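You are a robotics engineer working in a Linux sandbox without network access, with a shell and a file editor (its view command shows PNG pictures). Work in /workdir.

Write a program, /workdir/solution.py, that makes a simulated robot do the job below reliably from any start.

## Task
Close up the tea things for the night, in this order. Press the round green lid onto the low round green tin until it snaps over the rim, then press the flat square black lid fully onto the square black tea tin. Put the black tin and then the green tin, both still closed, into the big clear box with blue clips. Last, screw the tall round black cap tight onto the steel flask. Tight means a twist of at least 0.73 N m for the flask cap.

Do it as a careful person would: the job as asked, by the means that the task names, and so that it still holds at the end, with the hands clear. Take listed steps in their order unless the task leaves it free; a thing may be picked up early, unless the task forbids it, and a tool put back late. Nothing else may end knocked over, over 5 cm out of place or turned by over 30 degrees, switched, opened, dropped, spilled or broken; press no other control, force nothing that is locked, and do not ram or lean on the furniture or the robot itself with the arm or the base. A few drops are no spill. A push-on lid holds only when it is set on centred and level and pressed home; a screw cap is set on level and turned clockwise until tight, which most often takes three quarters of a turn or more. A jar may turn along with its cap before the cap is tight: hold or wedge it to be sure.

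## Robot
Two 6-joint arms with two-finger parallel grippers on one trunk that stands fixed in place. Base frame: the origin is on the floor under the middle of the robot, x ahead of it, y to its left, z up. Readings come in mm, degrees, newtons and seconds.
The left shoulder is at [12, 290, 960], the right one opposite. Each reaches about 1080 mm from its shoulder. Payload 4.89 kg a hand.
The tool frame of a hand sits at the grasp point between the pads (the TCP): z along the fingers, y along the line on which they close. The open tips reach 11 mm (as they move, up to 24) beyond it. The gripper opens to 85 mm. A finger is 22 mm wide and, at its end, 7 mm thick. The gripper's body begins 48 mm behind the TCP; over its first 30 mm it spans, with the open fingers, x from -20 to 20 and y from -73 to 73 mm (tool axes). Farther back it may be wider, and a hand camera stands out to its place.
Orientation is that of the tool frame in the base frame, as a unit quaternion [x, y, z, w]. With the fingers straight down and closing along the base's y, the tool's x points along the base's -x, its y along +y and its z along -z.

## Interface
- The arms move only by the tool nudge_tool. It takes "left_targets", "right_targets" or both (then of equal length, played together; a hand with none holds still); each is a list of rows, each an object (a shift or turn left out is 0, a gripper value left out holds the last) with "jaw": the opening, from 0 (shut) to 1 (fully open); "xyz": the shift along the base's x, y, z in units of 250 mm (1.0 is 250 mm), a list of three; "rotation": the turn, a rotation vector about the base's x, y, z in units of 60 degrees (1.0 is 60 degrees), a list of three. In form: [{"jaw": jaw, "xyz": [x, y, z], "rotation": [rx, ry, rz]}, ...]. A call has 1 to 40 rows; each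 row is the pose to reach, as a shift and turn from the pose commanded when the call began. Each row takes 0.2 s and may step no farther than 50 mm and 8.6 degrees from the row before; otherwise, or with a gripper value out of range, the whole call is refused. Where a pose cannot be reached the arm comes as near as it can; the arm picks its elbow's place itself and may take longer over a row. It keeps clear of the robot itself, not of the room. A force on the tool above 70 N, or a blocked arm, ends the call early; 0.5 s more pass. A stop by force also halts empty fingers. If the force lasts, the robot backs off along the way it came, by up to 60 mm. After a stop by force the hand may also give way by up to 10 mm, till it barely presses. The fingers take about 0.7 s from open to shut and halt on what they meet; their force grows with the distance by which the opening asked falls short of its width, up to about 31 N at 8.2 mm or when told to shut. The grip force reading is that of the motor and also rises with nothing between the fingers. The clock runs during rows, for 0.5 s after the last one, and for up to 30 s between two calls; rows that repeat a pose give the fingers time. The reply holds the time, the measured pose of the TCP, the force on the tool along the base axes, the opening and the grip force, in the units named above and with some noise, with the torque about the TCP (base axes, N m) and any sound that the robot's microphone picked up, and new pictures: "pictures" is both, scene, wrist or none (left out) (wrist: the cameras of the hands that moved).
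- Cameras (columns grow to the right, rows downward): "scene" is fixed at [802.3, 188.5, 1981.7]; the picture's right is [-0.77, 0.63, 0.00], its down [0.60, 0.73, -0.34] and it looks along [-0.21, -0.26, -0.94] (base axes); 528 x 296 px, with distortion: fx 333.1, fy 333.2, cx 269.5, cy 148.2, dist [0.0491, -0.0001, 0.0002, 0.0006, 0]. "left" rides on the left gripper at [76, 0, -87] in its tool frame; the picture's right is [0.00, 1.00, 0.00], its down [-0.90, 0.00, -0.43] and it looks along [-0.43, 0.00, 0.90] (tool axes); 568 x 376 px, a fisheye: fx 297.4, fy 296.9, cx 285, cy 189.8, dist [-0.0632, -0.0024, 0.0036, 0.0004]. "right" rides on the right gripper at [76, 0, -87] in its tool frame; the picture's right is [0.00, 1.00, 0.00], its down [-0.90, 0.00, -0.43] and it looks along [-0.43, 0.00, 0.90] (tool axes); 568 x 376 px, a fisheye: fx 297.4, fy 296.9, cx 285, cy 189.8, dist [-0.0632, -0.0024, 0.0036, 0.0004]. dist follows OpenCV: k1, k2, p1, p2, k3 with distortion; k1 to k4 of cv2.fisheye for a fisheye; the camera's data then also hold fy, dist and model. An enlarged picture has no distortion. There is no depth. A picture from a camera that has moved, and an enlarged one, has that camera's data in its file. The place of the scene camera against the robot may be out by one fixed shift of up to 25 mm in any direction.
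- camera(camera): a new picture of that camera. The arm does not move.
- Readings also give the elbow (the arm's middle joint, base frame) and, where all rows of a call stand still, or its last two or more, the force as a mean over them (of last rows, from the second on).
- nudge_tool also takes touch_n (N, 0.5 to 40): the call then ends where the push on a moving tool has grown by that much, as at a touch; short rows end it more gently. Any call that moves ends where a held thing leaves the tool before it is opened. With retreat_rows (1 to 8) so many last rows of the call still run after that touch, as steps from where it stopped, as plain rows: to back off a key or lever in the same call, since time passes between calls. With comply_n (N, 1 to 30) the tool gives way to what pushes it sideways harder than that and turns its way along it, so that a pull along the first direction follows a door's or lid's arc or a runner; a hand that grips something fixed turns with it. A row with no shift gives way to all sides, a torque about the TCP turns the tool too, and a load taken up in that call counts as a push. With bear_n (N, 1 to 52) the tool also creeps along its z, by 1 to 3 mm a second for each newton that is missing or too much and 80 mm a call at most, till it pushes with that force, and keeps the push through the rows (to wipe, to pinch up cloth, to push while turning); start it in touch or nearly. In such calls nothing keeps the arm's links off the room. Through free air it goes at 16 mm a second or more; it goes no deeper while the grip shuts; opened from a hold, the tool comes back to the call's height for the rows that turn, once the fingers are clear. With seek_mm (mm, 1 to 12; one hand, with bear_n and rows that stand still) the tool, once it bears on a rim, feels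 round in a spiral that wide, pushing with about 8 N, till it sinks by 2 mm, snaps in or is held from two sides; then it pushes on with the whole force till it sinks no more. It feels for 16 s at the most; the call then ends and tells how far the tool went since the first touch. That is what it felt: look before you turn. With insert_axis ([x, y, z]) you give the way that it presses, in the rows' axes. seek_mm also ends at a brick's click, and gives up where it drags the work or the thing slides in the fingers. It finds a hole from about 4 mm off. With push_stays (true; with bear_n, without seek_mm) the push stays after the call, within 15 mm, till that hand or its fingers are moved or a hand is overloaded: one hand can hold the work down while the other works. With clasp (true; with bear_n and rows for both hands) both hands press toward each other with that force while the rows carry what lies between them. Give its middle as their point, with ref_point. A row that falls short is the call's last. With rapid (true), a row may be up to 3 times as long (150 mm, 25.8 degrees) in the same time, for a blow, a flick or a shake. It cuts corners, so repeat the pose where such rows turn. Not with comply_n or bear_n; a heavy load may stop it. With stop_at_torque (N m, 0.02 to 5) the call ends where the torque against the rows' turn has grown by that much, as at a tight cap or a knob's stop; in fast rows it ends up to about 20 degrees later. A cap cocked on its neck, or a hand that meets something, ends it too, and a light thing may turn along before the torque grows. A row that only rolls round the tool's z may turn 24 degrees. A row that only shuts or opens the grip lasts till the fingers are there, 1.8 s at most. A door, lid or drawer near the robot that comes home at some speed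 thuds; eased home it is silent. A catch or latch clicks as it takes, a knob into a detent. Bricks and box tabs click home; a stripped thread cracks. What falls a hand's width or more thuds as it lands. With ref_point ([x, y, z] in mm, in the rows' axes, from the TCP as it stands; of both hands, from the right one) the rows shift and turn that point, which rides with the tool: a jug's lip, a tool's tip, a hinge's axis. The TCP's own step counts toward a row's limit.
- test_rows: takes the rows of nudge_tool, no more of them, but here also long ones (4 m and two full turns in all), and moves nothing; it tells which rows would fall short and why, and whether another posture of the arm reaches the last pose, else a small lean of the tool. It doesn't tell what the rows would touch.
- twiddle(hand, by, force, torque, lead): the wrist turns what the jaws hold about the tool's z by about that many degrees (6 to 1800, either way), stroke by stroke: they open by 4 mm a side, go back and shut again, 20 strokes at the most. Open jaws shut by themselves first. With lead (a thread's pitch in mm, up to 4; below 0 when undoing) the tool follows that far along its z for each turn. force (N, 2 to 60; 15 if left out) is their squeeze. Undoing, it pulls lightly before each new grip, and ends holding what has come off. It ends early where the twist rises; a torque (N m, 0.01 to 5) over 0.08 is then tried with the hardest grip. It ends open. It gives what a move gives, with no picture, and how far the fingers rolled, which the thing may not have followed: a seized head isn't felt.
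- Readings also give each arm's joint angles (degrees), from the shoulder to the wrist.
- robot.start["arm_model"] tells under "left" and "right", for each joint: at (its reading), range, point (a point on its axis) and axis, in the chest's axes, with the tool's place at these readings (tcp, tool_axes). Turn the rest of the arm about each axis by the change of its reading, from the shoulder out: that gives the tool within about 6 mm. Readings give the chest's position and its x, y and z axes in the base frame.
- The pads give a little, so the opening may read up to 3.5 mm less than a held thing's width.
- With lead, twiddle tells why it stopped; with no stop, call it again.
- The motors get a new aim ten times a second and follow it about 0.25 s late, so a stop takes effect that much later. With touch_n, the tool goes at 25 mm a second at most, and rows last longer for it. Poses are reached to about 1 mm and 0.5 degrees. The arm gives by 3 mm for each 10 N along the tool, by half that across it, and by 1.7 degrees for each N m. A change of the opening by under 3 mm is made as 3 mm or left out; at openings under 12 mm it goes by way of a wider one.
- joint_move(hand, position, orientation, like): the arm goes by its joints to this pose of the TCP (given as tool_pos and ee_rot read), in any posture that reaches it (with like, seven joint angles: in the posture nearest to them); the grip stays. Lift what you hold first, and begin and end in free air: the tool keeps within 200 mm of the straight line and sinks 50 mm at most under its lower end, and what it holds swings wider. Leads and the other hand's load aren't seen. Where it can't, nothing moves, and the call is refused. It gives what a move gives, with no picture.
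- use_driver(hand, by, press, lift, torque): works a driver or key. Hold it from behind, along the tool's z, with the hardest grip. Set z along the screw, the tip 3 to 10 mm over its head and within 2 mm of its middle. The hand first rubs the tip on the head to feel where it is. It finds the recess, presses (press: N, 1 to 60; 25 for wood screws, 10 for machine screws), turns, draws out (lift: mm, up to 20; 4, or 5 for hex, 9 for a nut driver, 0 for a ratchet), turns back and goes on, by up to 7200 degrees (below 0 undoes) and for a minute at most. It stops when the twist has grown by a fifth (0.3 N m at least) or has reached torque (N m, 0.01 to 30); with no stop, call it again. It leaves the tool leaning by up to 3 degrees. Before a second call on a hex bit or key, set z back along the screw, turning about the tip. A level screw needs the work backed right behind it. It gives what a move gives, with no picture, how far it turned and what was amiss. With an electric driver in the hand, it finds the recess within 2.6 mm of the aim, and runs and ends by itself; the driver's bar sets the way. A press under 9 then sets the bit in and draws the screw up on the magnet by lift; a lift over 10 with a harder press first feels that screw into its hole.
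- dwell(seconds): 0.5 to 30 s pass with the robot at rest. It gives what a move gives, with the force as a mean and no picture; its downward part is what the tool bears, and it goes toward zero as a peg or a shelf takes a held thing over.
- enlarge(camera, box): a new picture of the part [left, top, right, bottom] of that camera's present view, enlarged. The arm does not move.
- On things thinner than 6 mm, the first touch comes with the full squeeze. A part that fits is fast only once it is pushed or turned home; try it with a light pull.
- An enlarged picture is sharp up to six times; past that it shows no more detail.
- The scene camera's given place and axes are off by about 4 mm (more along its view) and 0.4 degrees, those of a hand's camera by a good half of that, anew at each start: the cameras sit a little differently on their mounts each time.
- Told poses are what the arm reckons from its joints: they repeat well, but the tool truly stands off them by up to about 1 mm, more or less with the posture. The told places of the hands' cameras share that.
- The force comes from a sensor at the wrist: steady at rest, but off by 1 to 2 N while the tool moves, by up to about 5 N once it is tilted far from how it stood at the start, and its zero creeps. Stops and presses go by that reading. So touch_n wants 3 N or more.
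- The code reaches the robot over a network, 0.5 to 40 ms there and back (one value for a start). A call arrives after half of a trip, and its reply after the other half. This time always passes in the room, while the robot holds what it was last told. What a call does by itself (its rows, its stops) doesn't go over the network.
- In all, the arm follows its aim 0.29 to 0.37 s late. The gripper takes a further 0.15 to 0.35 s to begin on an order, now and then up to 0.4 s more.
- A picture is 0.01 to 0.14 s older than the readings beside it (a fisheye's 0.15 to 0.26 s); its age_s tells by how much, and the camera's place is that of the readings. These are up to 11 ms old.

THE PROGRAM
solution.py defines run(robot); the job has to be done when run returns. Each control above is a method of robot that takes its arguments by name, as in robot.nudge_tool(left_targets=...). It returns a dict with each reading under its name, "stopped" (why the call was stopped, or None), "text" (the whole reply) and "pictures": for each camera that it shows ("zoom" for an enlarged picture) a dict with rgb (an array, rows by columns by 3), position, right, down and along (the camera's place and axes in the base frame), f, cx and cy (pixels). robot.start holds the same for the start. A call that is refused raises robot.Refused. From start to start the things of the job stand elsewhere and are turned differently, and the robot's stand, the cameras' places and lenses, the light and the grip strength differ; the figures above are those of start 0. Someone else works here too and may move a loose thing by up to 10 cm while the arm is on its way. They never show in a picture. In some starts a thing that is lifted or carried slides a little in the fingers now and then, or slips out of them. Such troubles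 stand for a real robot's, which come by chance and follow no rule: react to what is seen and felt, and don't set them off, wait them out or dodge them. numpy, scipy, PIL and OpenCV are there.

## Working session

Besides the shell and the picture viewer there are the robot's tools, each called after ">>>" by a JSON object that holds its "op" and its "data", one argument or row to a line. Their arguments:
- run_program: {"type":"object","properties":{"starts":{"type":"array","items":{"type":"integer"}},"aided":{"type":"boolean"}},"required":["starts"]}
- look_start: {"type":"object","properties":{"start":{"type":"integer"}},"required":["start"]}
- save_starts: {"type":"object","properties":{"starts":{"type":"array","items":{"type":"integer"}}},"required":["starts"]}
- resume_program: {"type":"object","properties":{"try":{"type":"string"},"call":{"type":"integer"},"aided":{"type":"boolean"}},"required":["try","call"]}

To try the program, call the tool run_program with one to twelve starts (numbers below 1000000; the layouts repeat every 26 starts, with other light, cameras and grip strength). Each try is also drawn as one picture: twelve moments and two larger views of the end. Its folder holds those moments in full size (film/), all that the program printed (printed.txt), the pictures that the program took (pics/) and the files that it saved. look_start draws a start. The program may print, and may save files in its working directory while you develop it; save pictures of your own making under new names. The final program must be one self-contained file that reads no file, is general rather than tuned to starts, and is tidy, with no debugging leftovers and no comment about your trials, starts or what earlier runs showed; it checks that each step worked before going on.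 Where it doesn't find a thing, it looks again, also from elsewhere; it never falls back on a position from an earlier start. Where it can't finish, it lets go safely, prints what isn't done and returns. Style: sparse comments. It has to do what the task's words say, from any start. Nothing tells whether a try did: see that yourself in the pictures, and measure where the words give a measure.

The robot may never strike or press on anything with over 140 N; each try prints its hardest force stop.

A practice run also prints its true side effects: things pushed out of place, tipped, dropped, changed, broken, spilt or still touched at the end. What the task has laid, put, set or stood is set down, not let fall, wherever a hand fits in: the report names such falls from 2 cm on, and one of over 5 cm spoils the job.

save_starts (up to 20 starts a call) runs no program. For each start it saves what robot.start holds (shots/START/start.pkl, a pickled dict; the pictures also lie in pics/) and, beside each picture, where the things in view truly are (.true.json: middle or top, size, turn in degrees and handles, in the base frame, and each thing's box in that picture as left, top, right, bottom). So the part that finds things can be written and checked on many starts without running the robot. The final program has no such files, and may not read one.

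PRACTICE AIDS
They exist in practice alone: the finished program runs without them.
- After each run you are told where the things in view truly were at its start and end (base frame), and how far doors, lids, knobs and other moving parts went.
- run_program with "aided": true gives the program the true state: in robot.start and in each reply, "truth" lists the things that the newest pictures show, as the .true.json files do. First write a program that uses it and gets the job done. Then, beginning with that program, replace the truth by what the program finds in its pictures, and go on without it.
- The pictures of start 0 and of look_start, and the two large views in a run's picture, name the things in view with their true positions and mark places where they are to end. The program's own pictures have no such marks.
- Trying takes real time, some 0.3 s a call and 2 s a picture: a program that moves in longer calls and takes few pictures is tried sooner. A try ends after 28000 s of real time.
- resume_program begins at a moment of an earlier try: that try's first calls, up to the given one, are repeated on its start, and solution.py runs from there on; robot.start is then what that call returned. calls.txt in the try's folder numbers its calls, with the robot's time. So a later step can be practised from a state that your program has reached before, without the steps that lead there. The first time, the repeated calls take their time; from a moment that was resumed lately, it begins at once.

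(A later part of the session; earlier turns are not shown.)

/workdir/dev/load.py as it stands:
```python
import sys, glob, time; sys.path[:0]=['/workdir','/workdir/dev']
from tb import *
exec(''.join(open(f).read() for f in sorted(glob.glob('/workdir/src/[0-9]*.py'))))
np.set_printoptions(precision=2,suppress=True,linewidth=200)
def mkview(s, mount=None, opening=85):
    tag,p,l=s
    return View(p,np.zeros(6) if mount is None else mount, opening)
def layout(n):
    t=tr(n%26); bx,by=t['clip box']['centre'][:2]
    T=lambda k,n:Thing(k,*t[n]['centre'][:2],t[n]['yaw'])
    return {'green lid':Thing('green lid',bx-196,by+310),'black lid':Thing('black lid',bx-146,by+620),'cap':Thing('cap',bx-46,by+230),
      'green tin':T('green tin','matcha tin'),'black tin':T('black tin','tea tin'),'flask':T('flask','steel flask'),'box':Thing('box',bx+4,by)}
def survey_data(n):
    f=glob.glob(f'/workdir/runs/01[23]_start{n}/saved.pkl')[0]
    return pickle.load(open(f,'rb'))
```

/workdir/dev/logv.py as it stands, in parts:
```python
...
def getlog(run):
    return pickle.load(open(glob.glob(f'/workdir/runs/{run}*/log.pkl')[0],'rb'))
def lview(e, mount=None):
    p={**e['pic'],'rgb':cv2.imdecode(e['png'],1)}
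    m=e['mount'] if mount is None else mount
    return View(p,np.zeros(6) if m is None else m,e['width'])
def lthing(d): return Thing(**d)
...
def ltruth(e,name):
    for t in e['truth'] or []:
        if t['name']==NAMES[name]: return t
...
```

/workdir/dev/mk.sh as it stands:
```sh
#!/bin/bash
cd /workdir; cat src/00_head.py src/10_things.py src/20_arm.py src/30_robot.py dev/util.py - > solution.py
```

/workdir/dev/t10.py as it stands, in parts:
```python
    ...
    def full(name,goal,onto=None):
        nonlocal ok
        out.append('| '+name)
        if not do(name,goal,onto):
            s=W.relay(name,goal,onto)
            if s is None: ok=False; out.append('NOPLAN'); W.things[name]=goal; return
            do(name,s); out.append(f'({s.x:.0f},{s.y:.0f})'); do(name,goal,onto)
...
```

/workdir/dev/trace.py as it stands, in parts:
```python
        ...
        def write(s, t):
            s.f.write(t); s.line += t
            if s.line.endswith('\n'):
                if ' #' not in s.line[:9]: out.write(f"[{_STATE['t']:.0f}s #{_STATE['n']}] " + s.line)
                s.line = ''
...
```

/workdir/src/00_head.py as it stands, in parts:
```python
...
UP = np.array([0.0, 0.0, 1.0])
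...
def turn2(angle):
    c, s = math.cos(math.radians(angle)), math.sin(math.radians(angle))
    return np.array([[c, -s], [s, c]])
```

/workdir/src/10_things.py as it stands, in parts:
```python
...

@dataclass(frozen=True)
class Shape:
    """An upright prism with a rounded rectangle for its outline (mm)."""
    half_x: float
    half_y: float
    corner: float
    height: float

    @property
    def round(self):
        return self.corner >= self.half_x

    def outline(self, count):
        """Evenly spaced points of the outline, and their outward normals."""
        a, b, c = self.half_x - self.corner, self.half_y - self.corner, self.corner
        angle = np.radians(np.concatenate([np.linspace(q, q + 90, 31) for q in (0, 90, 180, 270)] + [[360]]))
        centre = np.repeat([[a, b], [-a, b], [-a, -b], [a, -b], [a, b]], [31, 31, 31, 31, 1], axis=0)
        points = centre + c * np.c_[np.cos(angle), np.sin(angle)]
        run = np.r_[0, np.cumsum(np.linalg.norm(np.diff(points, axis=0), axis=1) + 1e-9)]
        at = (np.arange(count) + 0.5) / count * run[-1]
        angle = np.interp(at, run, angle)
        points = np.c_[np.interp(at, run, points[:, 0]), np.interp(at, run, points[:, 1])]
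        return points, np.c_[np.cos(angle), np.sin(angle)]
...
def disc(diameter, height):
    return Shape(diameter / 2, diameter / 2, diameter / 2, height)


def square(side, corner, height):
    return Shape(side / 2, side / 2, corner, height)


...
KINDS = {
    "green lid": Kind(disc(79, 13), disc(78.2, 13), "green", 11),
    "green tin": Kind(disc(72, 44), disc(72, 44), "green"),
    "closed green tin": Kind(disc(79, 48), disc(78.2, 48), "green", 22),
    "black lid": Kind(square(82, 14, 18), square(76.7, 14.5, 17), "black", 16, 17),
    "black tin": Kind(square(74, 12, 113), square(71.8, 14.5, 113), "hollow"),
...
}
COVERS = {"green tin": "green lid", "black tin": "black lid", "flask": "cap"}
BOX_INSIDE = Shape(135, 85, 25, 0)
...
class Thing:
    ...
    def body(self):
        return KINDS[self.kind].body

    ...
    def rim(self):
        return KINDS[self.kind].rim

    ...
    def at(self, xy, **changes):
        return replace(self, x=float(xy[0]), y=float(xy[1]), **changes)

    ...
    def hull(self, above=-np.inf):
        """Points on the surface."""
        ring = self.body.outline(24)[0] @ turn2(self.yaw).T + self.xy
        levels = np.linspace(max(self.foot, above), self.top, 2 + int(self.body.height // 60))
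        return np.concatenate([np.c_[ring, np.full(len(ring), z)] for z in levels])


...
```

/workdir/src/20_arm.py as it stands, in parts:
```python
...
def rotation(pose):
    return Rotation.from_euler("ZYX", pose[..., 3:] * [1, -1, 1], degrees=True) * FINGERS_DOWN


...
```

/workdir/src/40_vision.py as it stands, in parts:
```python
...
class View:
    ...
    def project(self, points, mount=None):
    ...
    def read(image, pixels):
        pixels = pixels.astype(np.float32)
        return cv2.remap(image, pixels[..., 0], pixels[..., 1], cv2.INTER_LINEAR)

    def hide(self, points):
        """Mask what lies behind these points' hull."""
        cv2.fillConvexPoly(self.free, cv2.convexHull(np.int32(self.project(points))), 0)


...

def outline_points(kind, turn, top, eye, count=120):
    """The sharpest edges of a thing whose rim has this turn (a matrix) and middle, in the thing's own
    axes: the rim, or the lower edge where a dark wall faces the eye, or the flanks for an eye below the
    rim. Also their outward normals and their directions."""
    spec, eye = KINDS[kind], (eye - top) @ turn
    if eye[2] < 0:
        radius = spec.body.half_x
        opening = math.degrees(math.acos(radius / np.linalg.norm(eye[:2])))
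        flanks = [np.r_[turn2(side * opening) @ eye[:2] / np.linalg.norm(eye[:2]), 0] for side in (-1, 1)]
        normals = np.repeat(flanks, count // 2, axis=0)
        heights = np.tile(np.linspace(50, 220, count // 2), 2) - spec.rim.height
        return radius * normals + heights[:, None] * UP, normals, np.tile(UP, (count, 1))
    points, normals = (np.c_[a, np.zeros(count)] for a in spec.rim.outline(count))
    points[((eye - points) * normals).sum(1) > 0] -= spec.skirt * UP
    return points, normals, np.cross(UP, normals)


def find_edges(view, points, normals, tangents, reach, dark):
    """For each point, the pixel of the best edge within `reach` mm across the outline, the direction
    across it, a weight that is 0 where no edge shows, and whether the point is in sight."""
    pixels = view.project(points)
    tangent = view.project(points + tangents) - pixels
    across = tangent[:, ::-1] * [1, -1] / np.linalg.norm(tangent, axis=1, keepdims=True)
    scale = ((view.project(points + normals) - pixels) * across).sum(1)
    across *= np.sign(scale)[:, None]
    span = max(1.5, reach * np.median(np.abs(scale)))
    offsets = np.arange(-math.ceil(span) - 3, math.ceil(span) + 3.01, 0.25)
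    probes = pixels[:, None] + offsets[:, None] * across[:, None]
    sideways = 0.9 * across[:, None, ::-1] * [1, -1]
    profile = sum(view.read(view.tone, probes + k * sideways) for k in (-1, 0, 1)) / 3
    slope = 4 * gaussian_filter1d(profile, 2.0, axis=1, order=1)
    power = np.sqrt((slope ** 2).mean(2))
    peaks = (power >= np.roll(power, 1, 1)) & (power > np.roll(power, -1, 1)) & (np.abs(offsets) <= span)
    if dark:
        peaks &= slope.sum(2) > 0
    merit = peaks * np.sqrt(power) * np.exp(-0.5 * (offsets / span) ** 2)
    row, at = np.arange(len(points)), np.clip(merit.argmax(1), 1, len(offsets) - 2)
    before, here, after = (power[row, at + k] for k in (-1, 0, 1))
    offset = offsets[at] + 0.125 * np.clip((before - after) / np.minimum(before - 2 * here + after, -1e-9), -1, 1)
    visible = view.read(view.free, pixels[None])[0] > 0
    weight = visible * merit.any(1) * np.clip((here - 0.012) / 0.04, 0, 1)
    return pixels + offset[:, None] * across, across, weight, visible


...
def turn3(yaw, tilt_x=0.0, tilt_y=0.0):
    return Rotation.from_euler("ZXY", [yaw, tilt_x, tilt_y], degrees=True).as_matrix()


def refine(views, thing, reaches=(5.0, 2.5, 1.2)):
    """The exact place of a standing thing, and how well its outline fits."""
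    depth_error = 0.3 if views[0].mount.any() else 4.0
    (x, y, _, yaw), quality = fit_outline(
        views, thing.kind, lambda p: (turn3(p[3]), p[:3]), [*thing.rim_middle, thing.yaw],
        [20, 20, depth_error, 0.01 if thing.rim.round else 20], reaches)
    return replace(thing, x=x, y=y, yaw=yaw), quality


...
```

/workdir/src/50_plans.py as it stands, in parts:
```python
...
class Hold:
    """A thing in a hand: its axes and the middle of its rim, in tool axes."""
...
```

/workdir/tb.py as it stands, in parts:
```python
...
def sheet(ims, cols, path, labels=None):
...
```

View /workdir/pics/a.png

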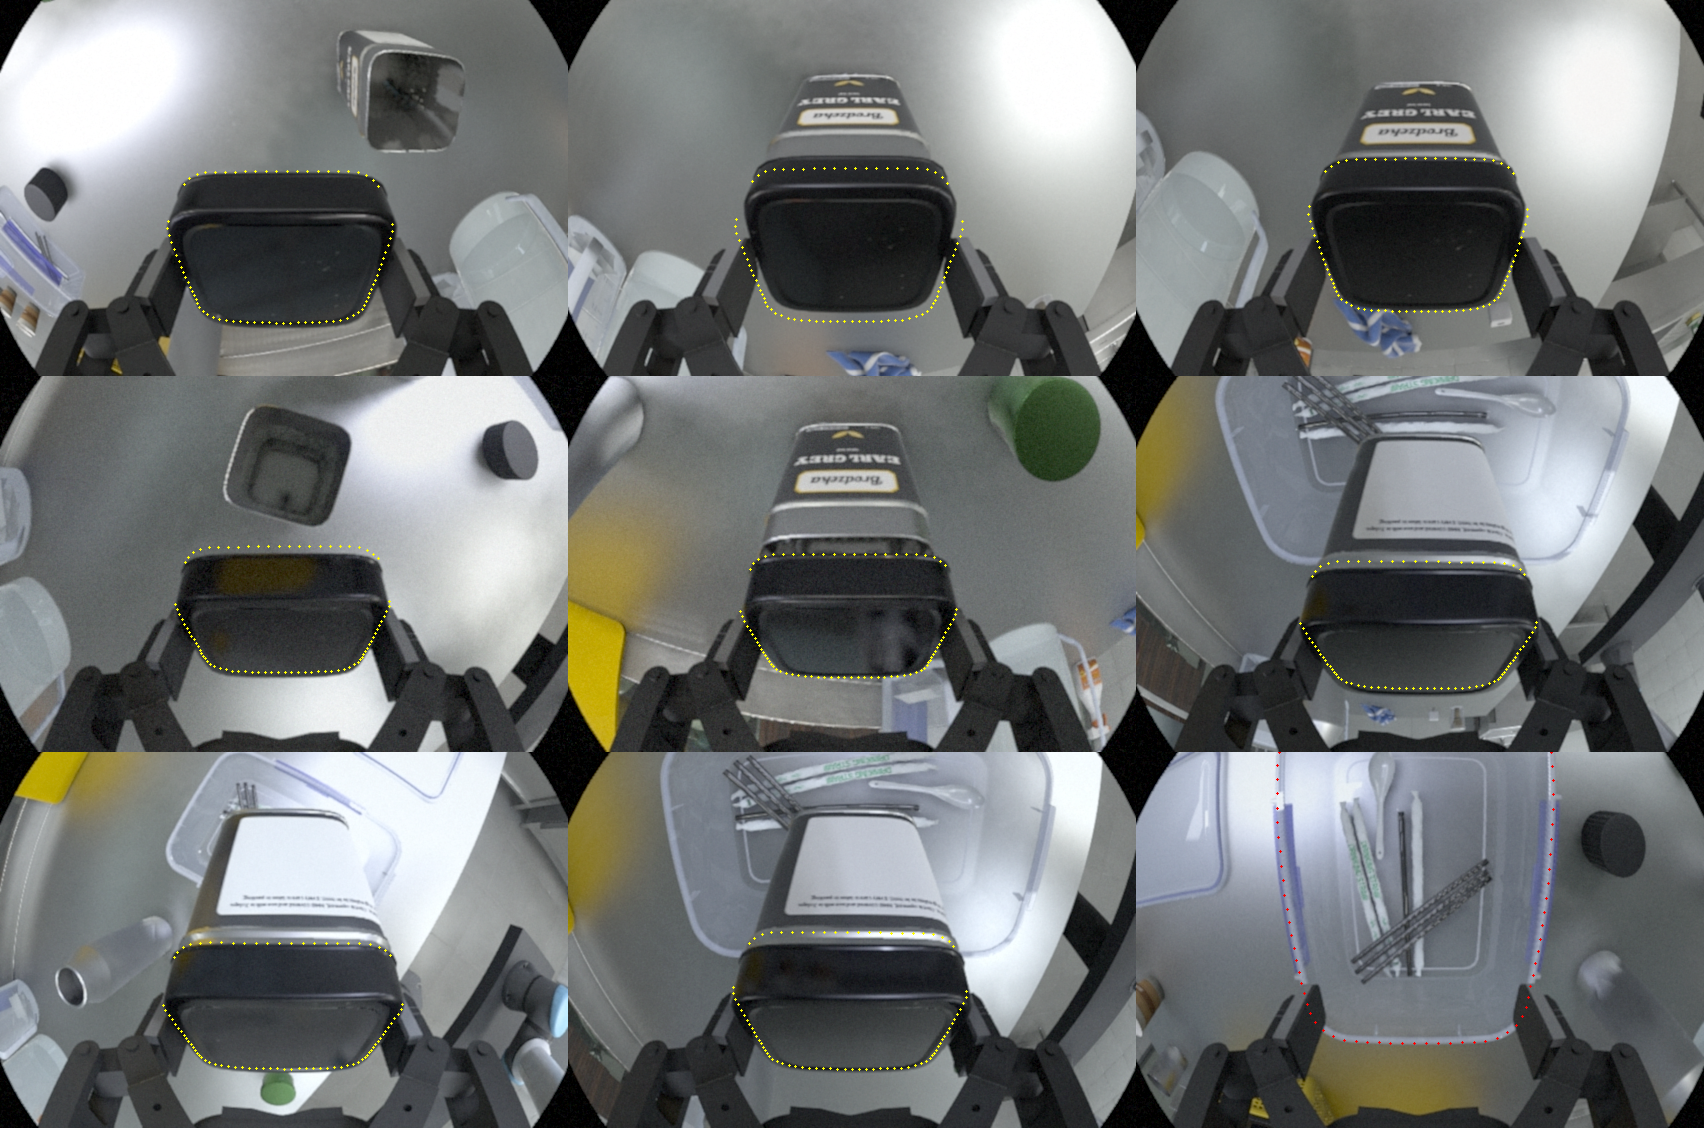

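```bash
cd /workdir && cat > dev/t13.py <<'EOF'
from logv import *
cases=[]
for r,run in enumerate(('015','016_start0','016_start3','016_start8','016_start13')):
    L=getlog(run); prev=None
    for i,e in enumerate(L):
        if e['mount'] is None or not e['mount'].any(): continue
        t=ltruth(e,'black lid'); h=e['hold']
        if t is None: continue
        c=np.array(t['centre']); v=lview(e)
        if np.linalg.norm(c-v.position)>230: continue
        if h is not None:
            if h['name'] not in('black lid','black tin'): continue
            if prev!=h['origin']: base=h; prev=h['origin']
            turn=rotation(e['pose']).as_matrix()@base['turn']
            if abs(np.degrees(np.arccos(turn[2,2]))-t['tilt'])>1.2: continue
        else:
            prev=None
            if t['tilt']>0: continue
            turn=turn3(t['yaw'])
        px=v.project(c)
        if not(100<px[0]<470 and 60<px[1]<320): continue
        cases.append((v,turn,c,f'{run}:{i}'))
print(len(cases))
def pts(p,turn,top,eye,mask=None):
    a,n=square(p[0],p[1],0).outline(160); b,_=square(p[3],p[4],0).outline(160)
    a=np.c_[a,np.full(160,p[2])]; b=np.c_[b,np.full(160,p[5])]; n=np.c_[n,np.zeros(160)]
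    eye=(eye-top)@turn
    if mask is None: mask=((eye-a)*n).sum(1)>-abs(eye[2])*(p[3]-p[0])/2/17
    a[mask]=b[mask]
    return a,n,mask
g=np.r_[75.2,14.5,10,77.4,15,-7]; own=np.zeros((len(cases),4))
for reach in (2.5,1.5,1,1,1):
    found=[]
    for k,(v,turn,c,_) in enumerate(cases):
        tn=turn@turn3(own[k,3]); top=c+own[k,:3]
        a,n,mask=pts(g,tn,top,v.position)
        found.append((mask,*find_edges(v,a@tn.T+top,n@tn.T,np.cross(UP,n)@tn.T,reach,True)))
    def miss1(k,g,o):
        v,turn,c,_=cases[k]; mask,ed,ac,w,vis=found[k]
        tn=turn@turn3(o[3]); top=c+o[:3]
        a,n,_=pts(g,tn,top,v.position,mask)
        return ((v.project(a@tn.T+top)-ed)*ac).sum(1)*w
    for it in range(3):
        for k in range(len(cases)):
            own[k]=least_squares(lambda o:np.r_[0.2*miss1(k,g,o),o/[.6,.6,.4,.5]],own[k],loss='soft_l1').x
        g=least_squares(lambda g:np.concatenate([miss1(k,g,own[k]) for k in range(len(cases))]),g,loss='soft_l1').x
    print(g,own.mean(0),own.std(0))
for k,c in enumerate(cases): print(c[3],own[k],round(float(np.sqrt((miss1(k,g,own[k])**2).mean())),2))
EOF
cd dev && python t13.py
cat > t15.py <<'EOF'
from logv import *
ims=[]
for run in ('016_start0','016_start13'):
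    L=getlog(run)
    for i,e in enumerate(L):
        t=ltruth(e,'box')
        if t and e['hold'] is None and e['pose'][2]<1150 and np.hypot(*(np.array(t['centre'][:2])-e['pose'][:2]))<100:
            v=lview(e); c=np.array(t['centre'][:2])+[4,0]
            g=np.mgrid[-190:190:0.8,-140:140:0.8].transpose(2,1,0)
            pl=np.dstack([g+c,np.full(g.shape[:2],950)])
            im=np.clip(v.read(v.camera['rgb'],v.project(pl)).astype(float)*2-130,0,255).astype(np.uint8)
            for q in KINDS['box'].rim.outline(40)[0]: cv2.circle(im,(int((q[0]+190)/.8),int((q[1]+140)/.8)),1,(255,0,0),-1)
            ims.append(im); print(run,i,e['pose'])
sheet(ims[:2]+ims[4:6],2,'/workdir/pics/a.png')
EOF
rm -f ../pics/a.png; python t15.py
```

```text
57
[75.16 14.61 10.41 77.83 15.12 -6.58] [-0.19  0.31  0.03  0.02] [0.37 0.36 0.26 0.06]
[75.07 14.69 10.58 78.04 15.27 -6.38] [-0.19  0.33  0.03  0.01] [0.42 0.4  0.29 0.05]
[75.03 14.72 10.63 78.03 15.27 -6.33] [-0.18  0.32  0.01  0.01] [0.41 0.4  0.29 0.05]
[75.02 14.73 10.66 78.01 15.27 -6.3 ] [-0.18  0.31  0.01  0.01] [0.39 0.41 0.29 0.05]
[75.   14.73 10.68 78.   15.27 -6.27] [-0.17  0.31  0.    0.01] [0.39 0.41 0.29 0.05]
015:14 [ 0.05  0.3  -0.13 -0.05] 0.55
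015:15 [ 0.07  0.31 -0.37  0.03] 0.48
015:16 [-0.04  0.76 -0.05  0.01] 0.68
015:18 [ 0.07  0.11 -0.35 -0.04] 0.5
015:19 [ 0.32  0.23  0.01 -0.02] 0.37
015:20 [-0.13  0.88 -0.18  0.02] 0.64
015:21 [-0.12  0.17 -0.34  0.03] 0.54
015:28 [ 0.31  0.52 -0.06 -0.04] 0.51
015:29 [-0.27  0.06 -0.52  0.03] 0.52
015:30 [-0.01  0.62 -0.62  0.03] 0.55
015:31 [ 0.12  0.31 -0.07 -0.13] 0.57
016_start0:14 [ 0.11  0.27 -0.11 -0.04] 0.52
016_start0:15 [ 0.16  0.39 -0.36  0.05] 0.5
016_start0:16 [-0.42  0.11 -0.45  0.02] 0.5
016_start0:17 [ 0.18  0.31 -0.07 -0.06] 0.51
016_start0:24 [-0.71  0.98 -0.03  0.04] 0.56
016_start0:25 [-0.15 -0.07 -0.15  0.07] 0.4
016_start0:26 [-0.04  0.2   0.35  0.04] 0.59
016_start0:27 [-0.18 -0.11  0.01  0.05] 0.42
016_start0:28 [-0.12  0.37  0.32  0.04] 0.55
016_start0:29 [-0.2  -0.11 -0.13  0.05] 0.42
016_start0:30 [-0.33 -0.09 -0.43  0.02] 0.45
016_start0:37 [-1.03  0.36  0.   -0.04] 0.78
016_start0:38 [-0.16 -0.46 -0.34  0.12] 0.53
016_start0:39 [-0.37  0.42  0.39  0.1 ] 0.59
016_start0:40 [-0.26 -0.47 -0.27  0.11] 0.52
016_start0:41 [-0.07 -0.02  0.13  0.09] 0.39
016_start0:42 [-0.07  0.01 -0.04  0.13] 0.48
016_start0:43 [-0.27 -0.21 -0.09  0.07] 0.46
016_start3:14 [0.68 1.02 0.13 0.04] 0.57
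016_start3:15 [-0.09  0.84  0.75  0.03] 0.66
016_start3:16 [0.27 1.52 0.71 0.05] 0.74
016_start3:18 [ 0.48  0.7   0.93 -0.01] 0.52
016_start3:19 [-0.22  1.07  0.59 -0.05] 0.72
016_start8:14 [0.4  0.29 0.05 0.03] 0.56
016_start8:15 [-0.08  1.14 -0.15  0.01] 0.62
016_start8:16 [0.17 0.34 0.06 0.01] 0.5
016_start8:17 [-0.43  1.13  0.01  0.02] 0.45
016_start8:24 [-0.5   0.66 -0.01  0.01] 0.49
016_start13:14 [-0.27  0.22  0.04 -0.03] 0.53
016_start13:15 [ 0.    0.32 -0.01 -0.03] 0.41
016_start13:16 [-0.02 -0.37  0.06 -0.06] 0.52
016_start13:17 [ 0.13  0.48  0.06 -0.03] 0.45
016_start13:24 [ 0.25  0.6   0.07 -0.01] 0.46
016_start13:25 [-0.42 -0.01  0.13  0.03] 0.35
016_start13:26 [-0.37  0.2   0.04  0.01] 0.28
016_start13:27 [-0.54  0.13  0.05  0.02] 0.3
016_start13:28 [-1.06  0.22  0.03  0.03] 0.32
016_start13:29 [-0.31  0.07  0.01  0.02] 0.29
016_start13:30 [-0.11 -0.17  0.19 -0.03] 0.37
016_start13:37 [0.12 0.36 0.07 0.  ] 0.42
016_start13:38 [-0.84  0.04 -0.03 -0.  ] 0.28
016_start13:39 [-0.74  0.02  0.01  0.03] 0.41
016_start13:40 [-0.56  0.16  0.01  0.01] 0.28
016_start13:41 [-1.31  0.5   0.05  0.02] 0.5
016_start13:42 [-0.88 -0.07  0.    0.  ] 0.28
016_start13:43 [-0.16  0.03  0.2  -0.04] 0.44
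016_start0 22 [ 796.   -330.1  1075.4    89.84    0.08   -0.24]
016_start0 23 [ 815.1  -346.   1075.3    -0.34   -0.11   -0.23]
016_start13 22 [ 747.6  -233.5  1075.2    90.16    0.4    -0.24]
016_start13 23 [ 761.2  -250.4  1075.2     0.34    0.34   -0.  ]
```

View /workdir/pics/a.png

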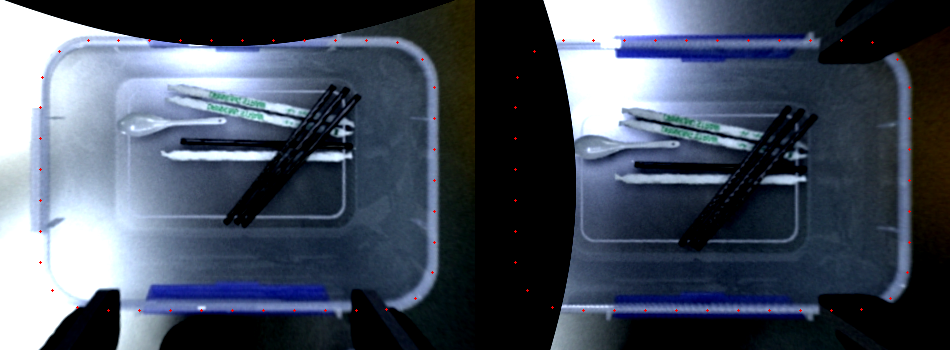

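```bash
cd /workdir && cat > dev/t16.py <<'EOF'
from logv import *
name=sys.argv[1]; g=np.array(eval(sys.argv[2]),float); runs=sys.argv[3:]
cases=[]
for run in runs:
    L=getlog(run); prev=None
    for i,e in enumerate(L):
        if e['mount'] is None or not e['mount'].any(): continue
        t=ltruth(e,name); h=e['hold']
        if t is None: continue
        c=np.array(t['centre']); v=lview(e)
        if np.linalg.norm(c-v.position)>230: continue
        if h is not None:
            if h['name'] not in(name,name.replace('lid','tin')): continue
            if prev!=h['origin']: base=h; prev=h['origin']
            turn=rotation(e['pose']).as_matrix()@base['turn']
            if abs(np.degrees(np.arccos(turn[2,2]))-t['tilt'])>1.2: continue
        else:
            prev=None
            if t['tilt']>0: continue
            turn=turn3(0)
        px=v.project(c)
        if not(100<px[0]<470 and 60<px[1]<320): continue
        cases.append((v,turn,c,f'{run}:{i}',h is not None))
print(len(cases))
def pts(p,turn,top,eye,mask=None):
    a,n=disc(p[0],0).outline(160); b,_=disc(p[2],0).outline(160)
    a=np.c_[a,np.full(160,p[1])]; b=np.c_[b,np.full(160,p[3])]; n=np.c_[n,np.zeros(160)]
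    eye=(eye-top)@turn
    if mask is None: mask=((eye-a)*n).sum(1)>-abs(eye[2])*(p[2]-p[0])/2/(p[1]-p[3])
    a[mask]=b[mask]
    return a,n,mask
own=np.zeros((len(cases),3))
for reach in (2.5,1.5,1,1,1):
    found=[]
    for k,(v,turn,c,*_) in enumerate(cases):
        top=c+own[k]
        a,n,mask=pts(g,turn,top,v.position)
        found.append((mask,*find_edges(v,a@turn.T+top,n@turn.T,np.cross(UP,n)@turn.T,reach,name=='cap')))
    def miss1(k,g,o):
        v,turn,c,*_=cases[k]; mask,ed,ac,w,vis=found[k]
        a,n,_=pts(g,turn,c+o,v.position,mask)
        return ((v.project(a@turn.T+c+o)-ed)*ac).sum(1)*w
    for it in range(3):
        for k in range(len(cases)):
            own[k]=least_squares(lambda o:np.r_[0.2*miss1(k,g,o),o/[.6,.6,.4]],own[k],loss='soft_l1').x
        g=least_squares(lambda g:np.concatenate([miss1(k,g,own[k]) for k in range(len(cases))]),g,loss='soft_l1').x
    print(g,own.mean(0),own.std(0))
ims=[]
for k,c in enumerate(cases):
    print(c[3],c[4],own[k],round(float(np.sqrt((miss1(k,g,own[k])**2).mean())),2),end=' | ')
    if c[4] and len(ims)<6:
        v=c[0]; im=v.camera['rgb'].copy(); a,n,_=pts(g,c[1],c[2]+own[k],v.position)
        for q in v.project(a[::3]@c[1].T+c[2]+own[k]): im[int(round(q[1]))%376,int(round(q[0]))%568]=(255,255,0)
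        ims.append(im)
sheet(ims,3,'/workdir/pics/a.png')
EOF
rm -f pics/a.png; cd dev && python t16.py 'green lid' '[78,7,78,-5]' 015 016_start0 016_start3 016_start8 016_start13
cat > t17.py <<'EOF'
from logv import *
# mean profiles across the box's rim, in the plane z=950
for run in ('016_start0','016_start13'):
    L=getlog(run)
    for i,e in enumerate(L):
        t=ltruth(e,'box')
        if t and e['hold'] is None and e['pose'][2]<1150 and np.hypot(*(np.array(t['centre'][:2])-e['pose'][:2]))<100:
            v=lview(e); c=np.array(t['centre'][:2])+[4,0]
            print(run,i,v.position-np.r_[c,950])
            for nm,ax,sg,along,rng in (('+x',0,1,np.arange(-60,60.),np.arange(135,175,.25)),('-x',0,-1,np.arange(-60,60.),np.arange(135,175,.25)),('+y',1,1,np.r_[-112:-85.,85:112.],np.arange(90,125,.25)),('-y',1,-1,np.r_[-112:-85.,85:112.],np.arange(90,125,.25))):
                P=np.zeros((len(along),len(rng),3)); P[...,ax]=sg*rng; P[...,1-ax]=along[:,None]; P+=np.r_[c,950]
                px=v.project(P); free=v.read(v.free,px).min(1)>0
                if free.sum()<10: continue
                prof=np.median(np.gradient(v.read(v.tone,px).mean(2)[free],axis=1),0)*4
                pk=[k for k in range(1,len(rng)-1) if abs(prof[k])>0.015 and abs(prof[k])>=abs(prof[max(k-4,0):k+5]).max()]
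                print('   ',nm,' '.join(f'{rng[k]:.1f}:{prof[k]:+.2f}' for k in pk))
EOF
python t17.py
```

```text
20
[77.66  7.79 77.2  -6.6 ] [0.36 0.2  0.2 ] [0.43 0.24 0.45]
[77.56  8.03 77.11 -6.39] [0.3  0.25 0.14] [0.45 0.26 0.45]
[77.5   8.16 77.15 -5.92] [0.24 0.29 0.11] [0.43 0.26 0.44]
[77.47  8.23 77.13 -5.71] [0.21 0.31 0.09] [0.42 0.26 0.43]
[77.44  8.29 77.12 -5.56] [0.19 0.33 0.09] [0.41 0.26 0.42]
015:10 False [-0.13  0.3  -0.12] 0.43 | 015:11 True [ 0.07  0.57 -0.23] 0.47 | 015:12 True [-0.22  1.03 -0.12] 0.56 | 015:13 False [-0.18  0.23 -0.17] 0.53 | 016_start0:10 False [-0.24  0.29 -0.12] 0.45 | 016_start0:11 True [-0.25 -0.08 -0.44] 0.52 | 016_start0:12 True [-0.65  0.31 -0.11] 0.42 | 016_start0:13 False [-0.23 -0.05 -0.16] 0.48 | 016_start3:10 False [0.63 0.48 0.15] 0.53 | 016_start3:11 True [0.56 0.33 1.67] 0.56 | 016_start3:12 True [0.75 0.21 0.47] 0.47 | 016_start3:13 False [0.43 0.36 0.06] 0.45 | 016_start8:10 False [0.6  0.02 0.04] 0.37 | 016_start8:11 True [ 0.98 -0.09  0.47] 0.45 | 016_start8:12 True [0.52 0.32 0.32] 0.64 | 016_start8:13 False [ 0.43  0.49 -0.02] 0.42 | 016_start13:10 False [0.07 0.27 0.03] 0.35 | 016_start13:11 True [-0.01  0.37 -0.12] 0.45 | 016_start13:12 True [0.23 0.56 0.11] 0.64 | 016_start13:13 False [0.38 0.63 0.01] 0.4 | 016_start0 22 [ -4.7 -55.7 211.5]
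    +x 151.8:+0.08 160.5:-0.14
    -x 150.2:-0.04 158.5:+0.04 166.5:+0.03
016_start0 23 [-60.8   5.2 211.8]
    +x 148.2:+0.07 158.5:-0.11
    +y 93.0:-0.03 103.2:+0.23 106.0:-0.11 109.5:-0.06
    -y 100.5:-0.10 104.2:-0.04 106.2:+0.09 110.0:+0.05
016_start13 22 [ -3.1 -59.3 210.9]
    +x 147.8:+0.09 156.5:-0.20
    -x 148.5:-0.08 156.8:+0.07 161.2:+0.02 164.2:+0.06
    +y 97.5:+0.10 106.5:-0.22
016_start13 23 [-65.3  -0.4 211.2]
    +x 145.2:+0.08 155.8:-0.15
    +y 91.5:-0.03 102.8:+0.30 104.5:-0.17 108.0:-0.10
    -y 99.0:-0.15 100.8:+0.06 102.5:-0.08 104.2:+0.12 107.8:+0.06
```

View /workdir/pics/a.png

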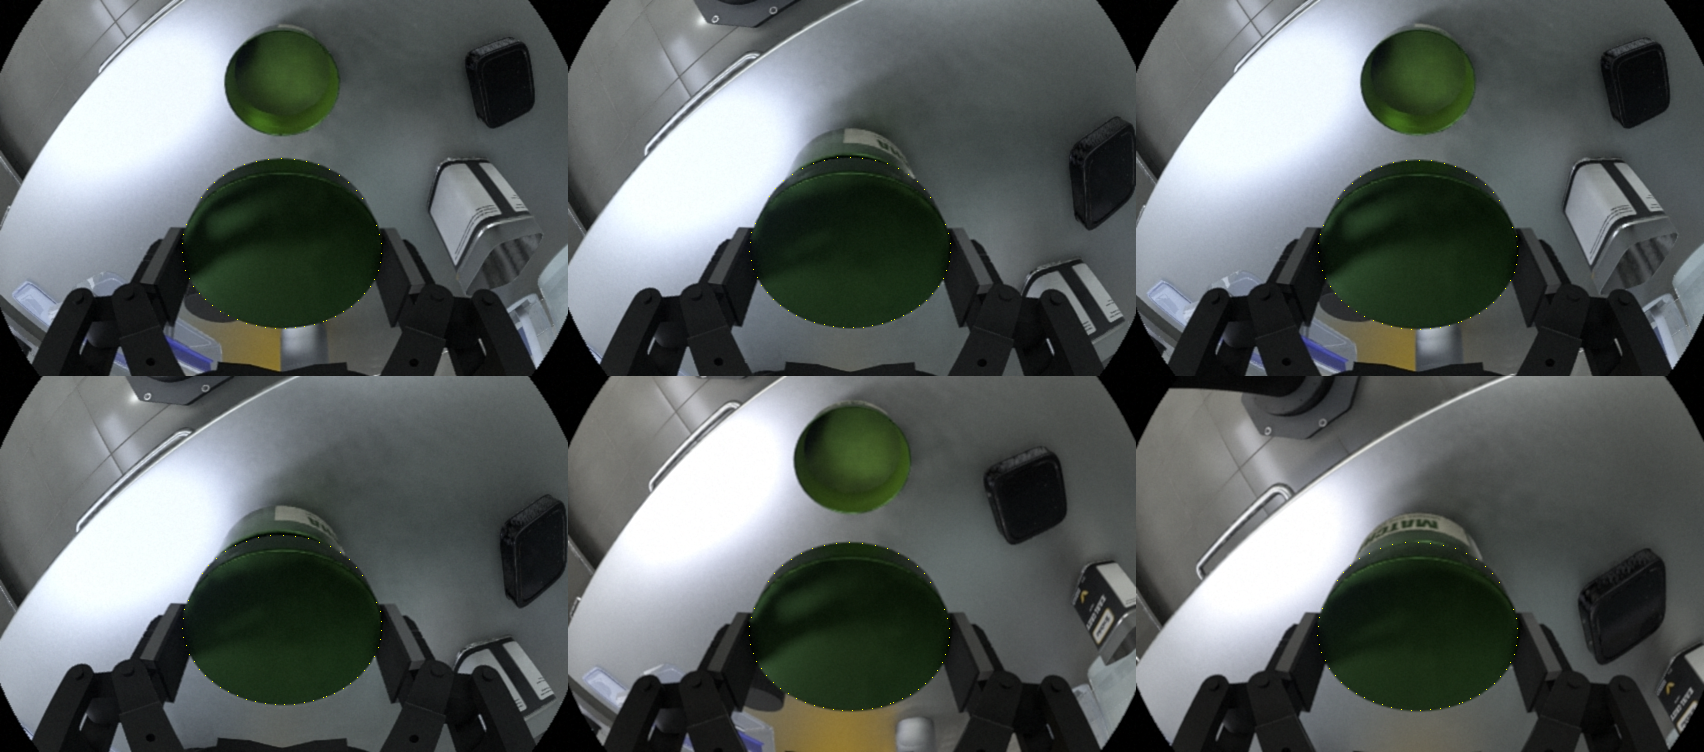

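```bash
cd /workdir && cat > dev/sub.py <<'EOF'
def sub(path, old, new, count=1):
    path='/workdir/'+path
    s=open(path).read(); assert old in s,(path,old); open(path,'w').write(s.replace(old,new,count))
def between(path, a, b, new):
    path='/workdir/'+path
    s=open(path).read(); i=s.index(a); j=s.index(b,i) if b else len(s); open(path,'w').write(s[:i]+new+s[j:])
EOF
cd dev && python - <<'EOF'
from sub import *
between('src/10_things.py','@dataclass(frozen=True)\nclass Kind','COVERS =','''@dataclass(frozen=True)
class Kind:
    body: Shape         # what a finger meets
    rim: Shape          # the top edge that a camera sees, at its height
    colour: str
    hem: Shape = None   # a cover's lower edge, or the inner edge of the box's rim
    depth: float = 0.0  # how far below the top the fingertips grip


KINDS = {
    "green lid": Kind(disc(79, 13), disc(77.4, 14.3), "green", disc(77.1, 0.4), 11),
    "green tin": Kind(disc(72, 44), disc(72, 44), "green"),
    "closed green tin": Kind(disc(79, 48), disc(77.4, 49.5), "green", disc(77.1, 35.6), 22),
    "black lid": Kind(square(82, 14, 18), square(75, 14.7, 19.7), "black", square(78, 15.3, 2.7), 16),
    "black tin": Kind(square(74, 12, 113), square(71.8, 14.5, 113), "hollow"),
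    "closed black tin": Kind(square(82, 14, 116), square(75, 14.7, 118.2), "black", square(78, 15.3, 101.2), 26),
    "cap": Kind(disc(75, 46), disc(74.3, 46), "black", disc(74.3, 0), 27),
    "flask": Kind(disc(78, 280), disc(48, 280), "black"),
    "closed flask": Kind(disc(78, 307), disc(74.3, 307), "black", disc(74.3, 261), 27),
    "box": Kind(Shape(170, 118, 35, 100), Shape(157.8, 107.5, 43, 100), "clear", Shape(149, 98.5, 35, 100)),
}
''')
between('src/40_vision.py','def outline_points','def find_edges','''def outline_points(kind, turn, top, eye, count=120):
    """The sharpest edges of a thing whose rim has this turn (a matrix) and middle, in the thing's own
    axes: the rim, or the hem where a cover's wall faces the eye, or the flanks for an eye below the
    rim. Also their outward normals and their directions."""
    spec, eye = KINDS[kind], (eye - top) @ turn
    if eye[2] < 0:
        radius = spec.body.half_x
        opening = math.degrees(math.acos(radius / np.linalg.norm(eye[:2])))
        flanks = [np.r_[turn2(side * opening) @ eye[:2] / np.linalg.norm(eye[:2]), 0] for side in (-1, 1)]
        normals = np.repeat(flanks, count // 2, axis=0)
        heights = np.tile(np.linspace(50, 220, count // 2), 2) - spec.rim.height
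        return radius * normals + heights[:, None] * UP, normals, np.tile(UP, (count, 1))
    points, normals = (np.c_[a, np.zeros(count)] for a in spec.rim.outline(count))
    if spec.hem is not None:
        drop, flare = spec.rim.height - spec.hem.height, spec.hem.half_x - spec.rim.half_x
        hem = np.c_[spec.hem.outline(count)[0], np.full(count, -drop)]
        if spec.colour == "clear":
            points, normals = np.r_[points, hem], np.r_[normals, normals]
        else:
            facing = ((eye - points) * normals).sum(1) > -eye[2] * flare / drop
            points[facing] = hem[facing]
    return points, normals, np.cross(UP, normals)


''')
sub('src/40_vision.py','''def refine(views, thing, reaches=(5.0, 2.5, 1.2)):''','''def refine(views, thing, reaches=(5.0, 2.5, 1.2)):''')
EOF
cat > t18.py <<'EOF'
from logv import *
def multi(views,t):
    fits=[refine(views,t.at(t.xy+d),(3,2,1.2)) for d in np.mgrid[-6:7:6,-6:7:6].reshape(2,-1).T]
    fits.sort(key=lambda f:-f[1]); return fits
for run in sys.argv[1:]:
    L=getlog(run); both=[]
    for i,e in enumerate(L):
        t=ltruth(e,'box')
        if t and e['mount'] is not None and np.hypot(*(np.array(t['centre'][:2])-e['pose'][:2]))<120:
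            v=lview(e); c=np.array(t['centre'][:2])+[4,0]
            if e['hold']:
                h=e['hold']; H=Hold.__new__(Hold); H.origin=lthing(h['origin']); H.turn=h['turn']; H.middle=h['middle']
                v.hide(e['pose'][:3]+rotation(e['pose']).apply(H.hull()))
            out=[]
            for start in (c+[3,-5],):
                b=Thing('box',*start); r,q=refine([v],b); out.append(f'{r.xy-c} {r.yaw:.1f} q{q:.2f} |')
                out+=[f'{r.xy-c} q{q:.2f}' for r,q in multi([v],b)[:4]]
            print(run,i,bool(e['hold']),int(v.position[2]-950),*out)
EOF
python t18.py 016_start0 016_start13
```

```text
016_start0 22 False 211 [ 2.74 -5.45] 0.4 q0.50 | [2.76 1.25] q0.53 [  2.69 -11.35] q0.53 [-0.99  1.2 ] q0.51 [ 2.77 -5.39] q0.51
016_start0 23 False 211 [ 0.7  -4.01] 0.1 q0.70 | [ 0.57 -4.29] q0.72 [ 0.35 -4.28] q0.72 [0.23 3.84] q0.58 [0.25 3.83] q0.58
016_start0 25 True 184 [ 1.42 -3.9 ] -0.1 q0.62 | [  1.18 -11.3 ] q0.68 [1.5 0.2] q0.65 [ 1.43 -3.81] q0.62 [  0.67 -11.04] q0.56
016_start0 26 True 424 [ 4.75 -4.25] -0.2 q0.75 | [ 4.75 -4.25] q0.75 [ 4.78 -4.24] q0.75 [-3.42 -4.12] q0.63 [4.88 0.15] q0.62
016_start0 27 True 203 [ 2.75 -7.28] -0.2 q0.44 | [2.84 1.53] q0.53 [ 2.76 -8.66] q0.47 [ 2.76 -8.25] q0.47 [-1.29  0.86] q0.45
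016_start0 28 True 424 [ 4.57 -3.78] -0.2 q0.74 | [ 4.56 -3.77] q0.74 [ 4.61 -3.74] q0.73 [4.69 0.55] q0.61 [-3.6  -3.73] q0.59
016_start0 29 True 202 [2.35 0.25] 0.2 q0.53 | [2.41 0.34] q0.53 [ 2.35 -9.46] q0.48 [ 2.4  -5.97] q0.46 [-0.79  0.19] q0.44
016_start0 38 True 184 [ 1.46 -2.81] 0.0 q0.66 | [ 1.47 -2.79] q0.67 [ 1.49 -2.77] q0.67 [  1.44 -12.43] q0.60 [ 0.06 -2.85] q0.49
016_start0 39 True 423 [ 4.8  -4.03] -0.6 q0.77 | [ 4.8  -4.03] q0.77 [-3.49 -3.9 ] q0.64 [5.04 2.27] q0.60 [5.08 2.32] q0.58
016_start0 40 True 203 [2.   0.01] 0.2 q0.52 | [ 2.13 -0.05] q0.53 [ 2.   -9.55] q0.47 [ 2.09 -6.25] q0.45 [-0.6  -9.75] q0.44
016_start0 41 True 424 [ 4.55 -3.59] -0.2 q0.74 | [ 4.54 -3.59] q0.74 [-3.63 -3.5 ] q0.63 [4.7  0.72] q0.63 [-3.57  1.09] q0.57
016_start0 42 True 202 [2.2  0.37] 0.1 q0.52 | [2.25 0.45] q0.53 [ 2.17 -9.19] q0.50 [ 2.16 -6.32] q0.47 [-1.02  0.03] q0.43
016_start13 22 False 210 [-0.81 -1.46] 0.2 q0.76 | [0.22 0.23] q0.75 [-0.86  0.1 ] q0.73 [ 0.2  -3.55] q0.64 [-0.89 -3.61] q0.62
016_start13 23 False 211 [ 6.65 -6.15] -0.4 q0.45 | [-2.39  0.82] q0.68 [-2.71 -4.71] q0.59 [6.73 0.92] q0.52 [6.74 0.91] q0.52
016_start13 25 True 251 [ 3.01 -4.41] 0.3 q0.53 | [2.97 3.41] q0.61 [-2.99 -4.44] q0.56 [ 9.01 -4.39] q0.55 [9.   3.09] q0.55
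016_start13 32 False 412 [-0.44 -3.57] 0.2 q0.67 | [-0.47 -3.6 ] q0.69 [-0.49 -3.85] q0.65 [-0.44  1.38] q0.64 [-0.42  1.39] q0.63
016_start13 38 True 253 [ 1.72 -4.68] 0.1 q0.57 | [3.   3.26] q0.66 [-3.49  3.32] q0.64 [8.98 3.33] q0.64 [ 9.01 -4.81] q0.57
```

```bash
cd /workdir/dev && cat > t15.py <<'EOF'
from logv import *
ims=[]
for run,idx in (('016_start0',(22,23,26)),('016_start13',(22,23,32))):
    L=getlog(run)
    for i in idx:
        e=L[i]; t=ltruth(e,'box')
        v=lview(e); c=np.array(t['centre'][:2])+[4,0]
        g=np.mgrid[-180:180:0.6,-130:130:0.6].transpose(2,1,0)
        pl=np.dstack([g+c,np.full(g.shape[:2],950)])
        im=v.read(v.camera['rgb'],v.project(pl)).astype(float); m=np.median(im)
        im=np.clip((im-m)*2.2+128,0,255).astype(np.uint8)
        for s in (KINDS['box'].rim,KINDS['box'].hem):
            for q in s.outline(40)[0]: cv2.circle(im,(int((q[0]+180)/.6),int((q[1]+130)/.6)),1,(255,0,0),-1)
        q=(v.position[:2]-c+[180,130])/.6; cv2.circle(im,(int(q[0]),int(q[1])),4,(255,255,0),-1)
        ims.append(im)
sheet(ims,3,'/workdir/pics/a.png')
EOF
rm -f ../pics/a.png; python t15.py
```

```text
(no output)
```

View /workdir/pics/a.png

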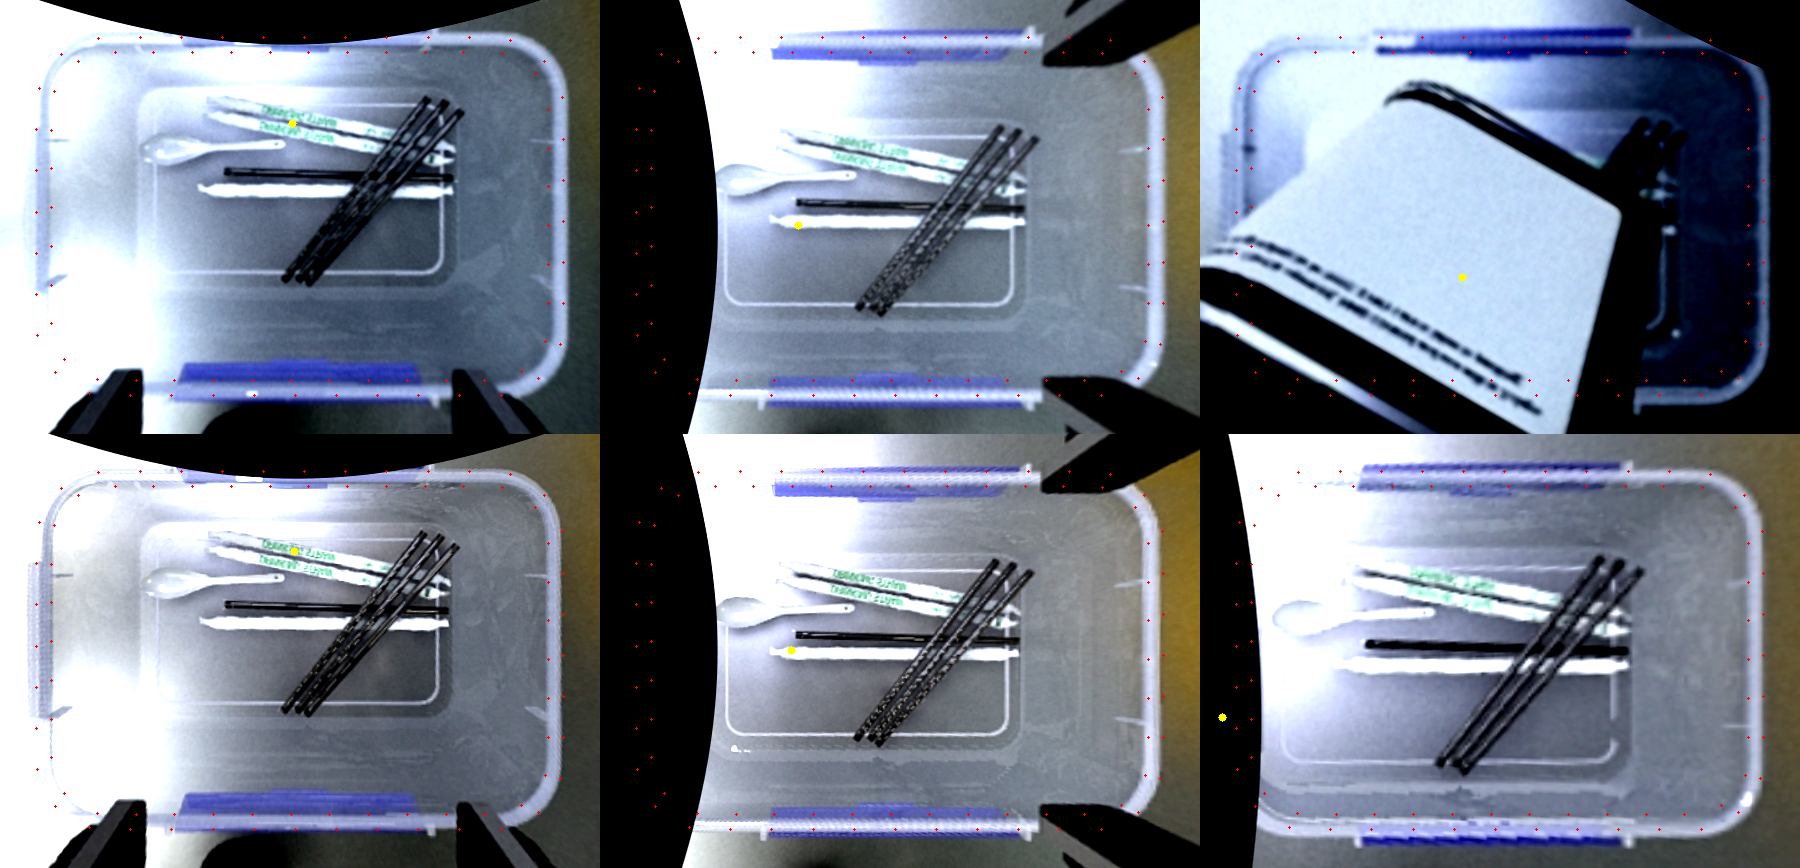

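```bash
cd /workdir/dev && cat > t19.py <<'EOF'
from logv import *
cases=[]
for run in ('016_start0','016_start13'):
    L=getlog(run)
    for i,e in enumerate(L):
        t=ltruth(e,'box')
        if t and e['mount'] is not None and np.hypot(*(np.array(t['centre'][:2])-e['pose'][:2]))<120:
            v=lview(e); c=np.array(t['centre'][:2])+[4,0]
            if e['hold']:
                h=e['hold']; H=Hold.__new__(Hold); H.origin=lthing(h['origin']); H.turn=h['turn']; H.middle=h['middle']
                v.hide(e['pose'][:3]+rotation(e['pose']).apply(H.hull()))
            cases.append((v,c))
def score(p,c0):
    s=0
    for v,c in cases:
        pts,n=(np.c_[a,np.zeros(200)] for a in Shape(p[0],p[1],p[2],0).outline(200))
        keep=np.abs(pts[:,0])>85; pts=pts[keep]+np.r_[c+c0,950+p[3]]; n=n[keep]
        px=v.project(pts); ok=v.read(v.free,px[None])[0]>0
        g=(v.read(v.tone,v.project(pts+0.7*n)[None])-v.read(v.tone,v.project(pts-0.7*n)[None]))[0].mean(1)
        s+=(np.minimum(np.abs(g),0.1)*ok).sum()
    return s
from scipy.optimize import minimize
for p in ([158,111,40,0,0,0],[149.5,102.5,32,0,0,0],[158,108,43,0,0,0],[149,99,35,0,0,0]):
    r=minimize(lambda p:-score(p,p[4:]),p,method='Nelder-Mead',options=dict(initial_simplex=np.vstack([p,p+np.diag([1.5,1.5,3,3,1,1])]),maxfev=300))
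    print(r.x,r.fun)
EOF
python t19.py
```

```text
[159.69 109.63  38.32  -0.9    1.53   0.63] -87.48450469970703
[157.84 105.94  36.35 -10.23   0.53   0.26] -98.24185943603516
[163.27 111.15  37.01  -6.45   0.19   0.72] -99.05087280273438
[157.62 105.08  35.21  -9.73   0.42  -0.11] -96.92955017089844
```

```bash
cd /workdir/dev && python - <<'EOF'
s=open('t19.py').read()
s=s[:s.index('from scipy.optimize')]
s+='''
from scipy.optimize import minimize
for z in (0,-4,-8,-12,-16):
    k=1-z/250
    p=np.array([158*k,110*k,40,149.5*k,102*k,32,0.5,0.3])
    r=minimize(lambda p:-score([*p[:3],z],p[6:])-score([*p[3:6],z],p[6:]),p,method='Nelder-Mead',options=dict(initial_simplex=np.vstack([p,p+np.diag([1.5,1.5,3,1.5,1.5,3,1,1])]),maxfev=400))
    print(z,r.x,r.fun,score([*r.x[:3],z],r.x[6:]))
'''
open('t19.py','w').write(s)
EOF
python t19.py
```

```text
0 [159.29 108.79  41.06 150.53 102.19  29.09   1.18  -0.07] -162.6551513671875 86.59179
-4 [161.7  110.52  40.55 153.39 103.2   32.32   0.72   0.27] -176.73912048339844 93.93275
-8 [164.24 112.35  39.17 156.41 104.16  34.58   0.44   0.41] -193.74891662597656 99.68879
-12 [167.32 113.18  37.2  158.98 106.05  33.53   0.47   1.16] -190.27349853515625 94.56683
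-16 [170.57 114.    36.49 161.87 108.14  32.92   0.27   1.29] -173.3582763671875 87.110245
```

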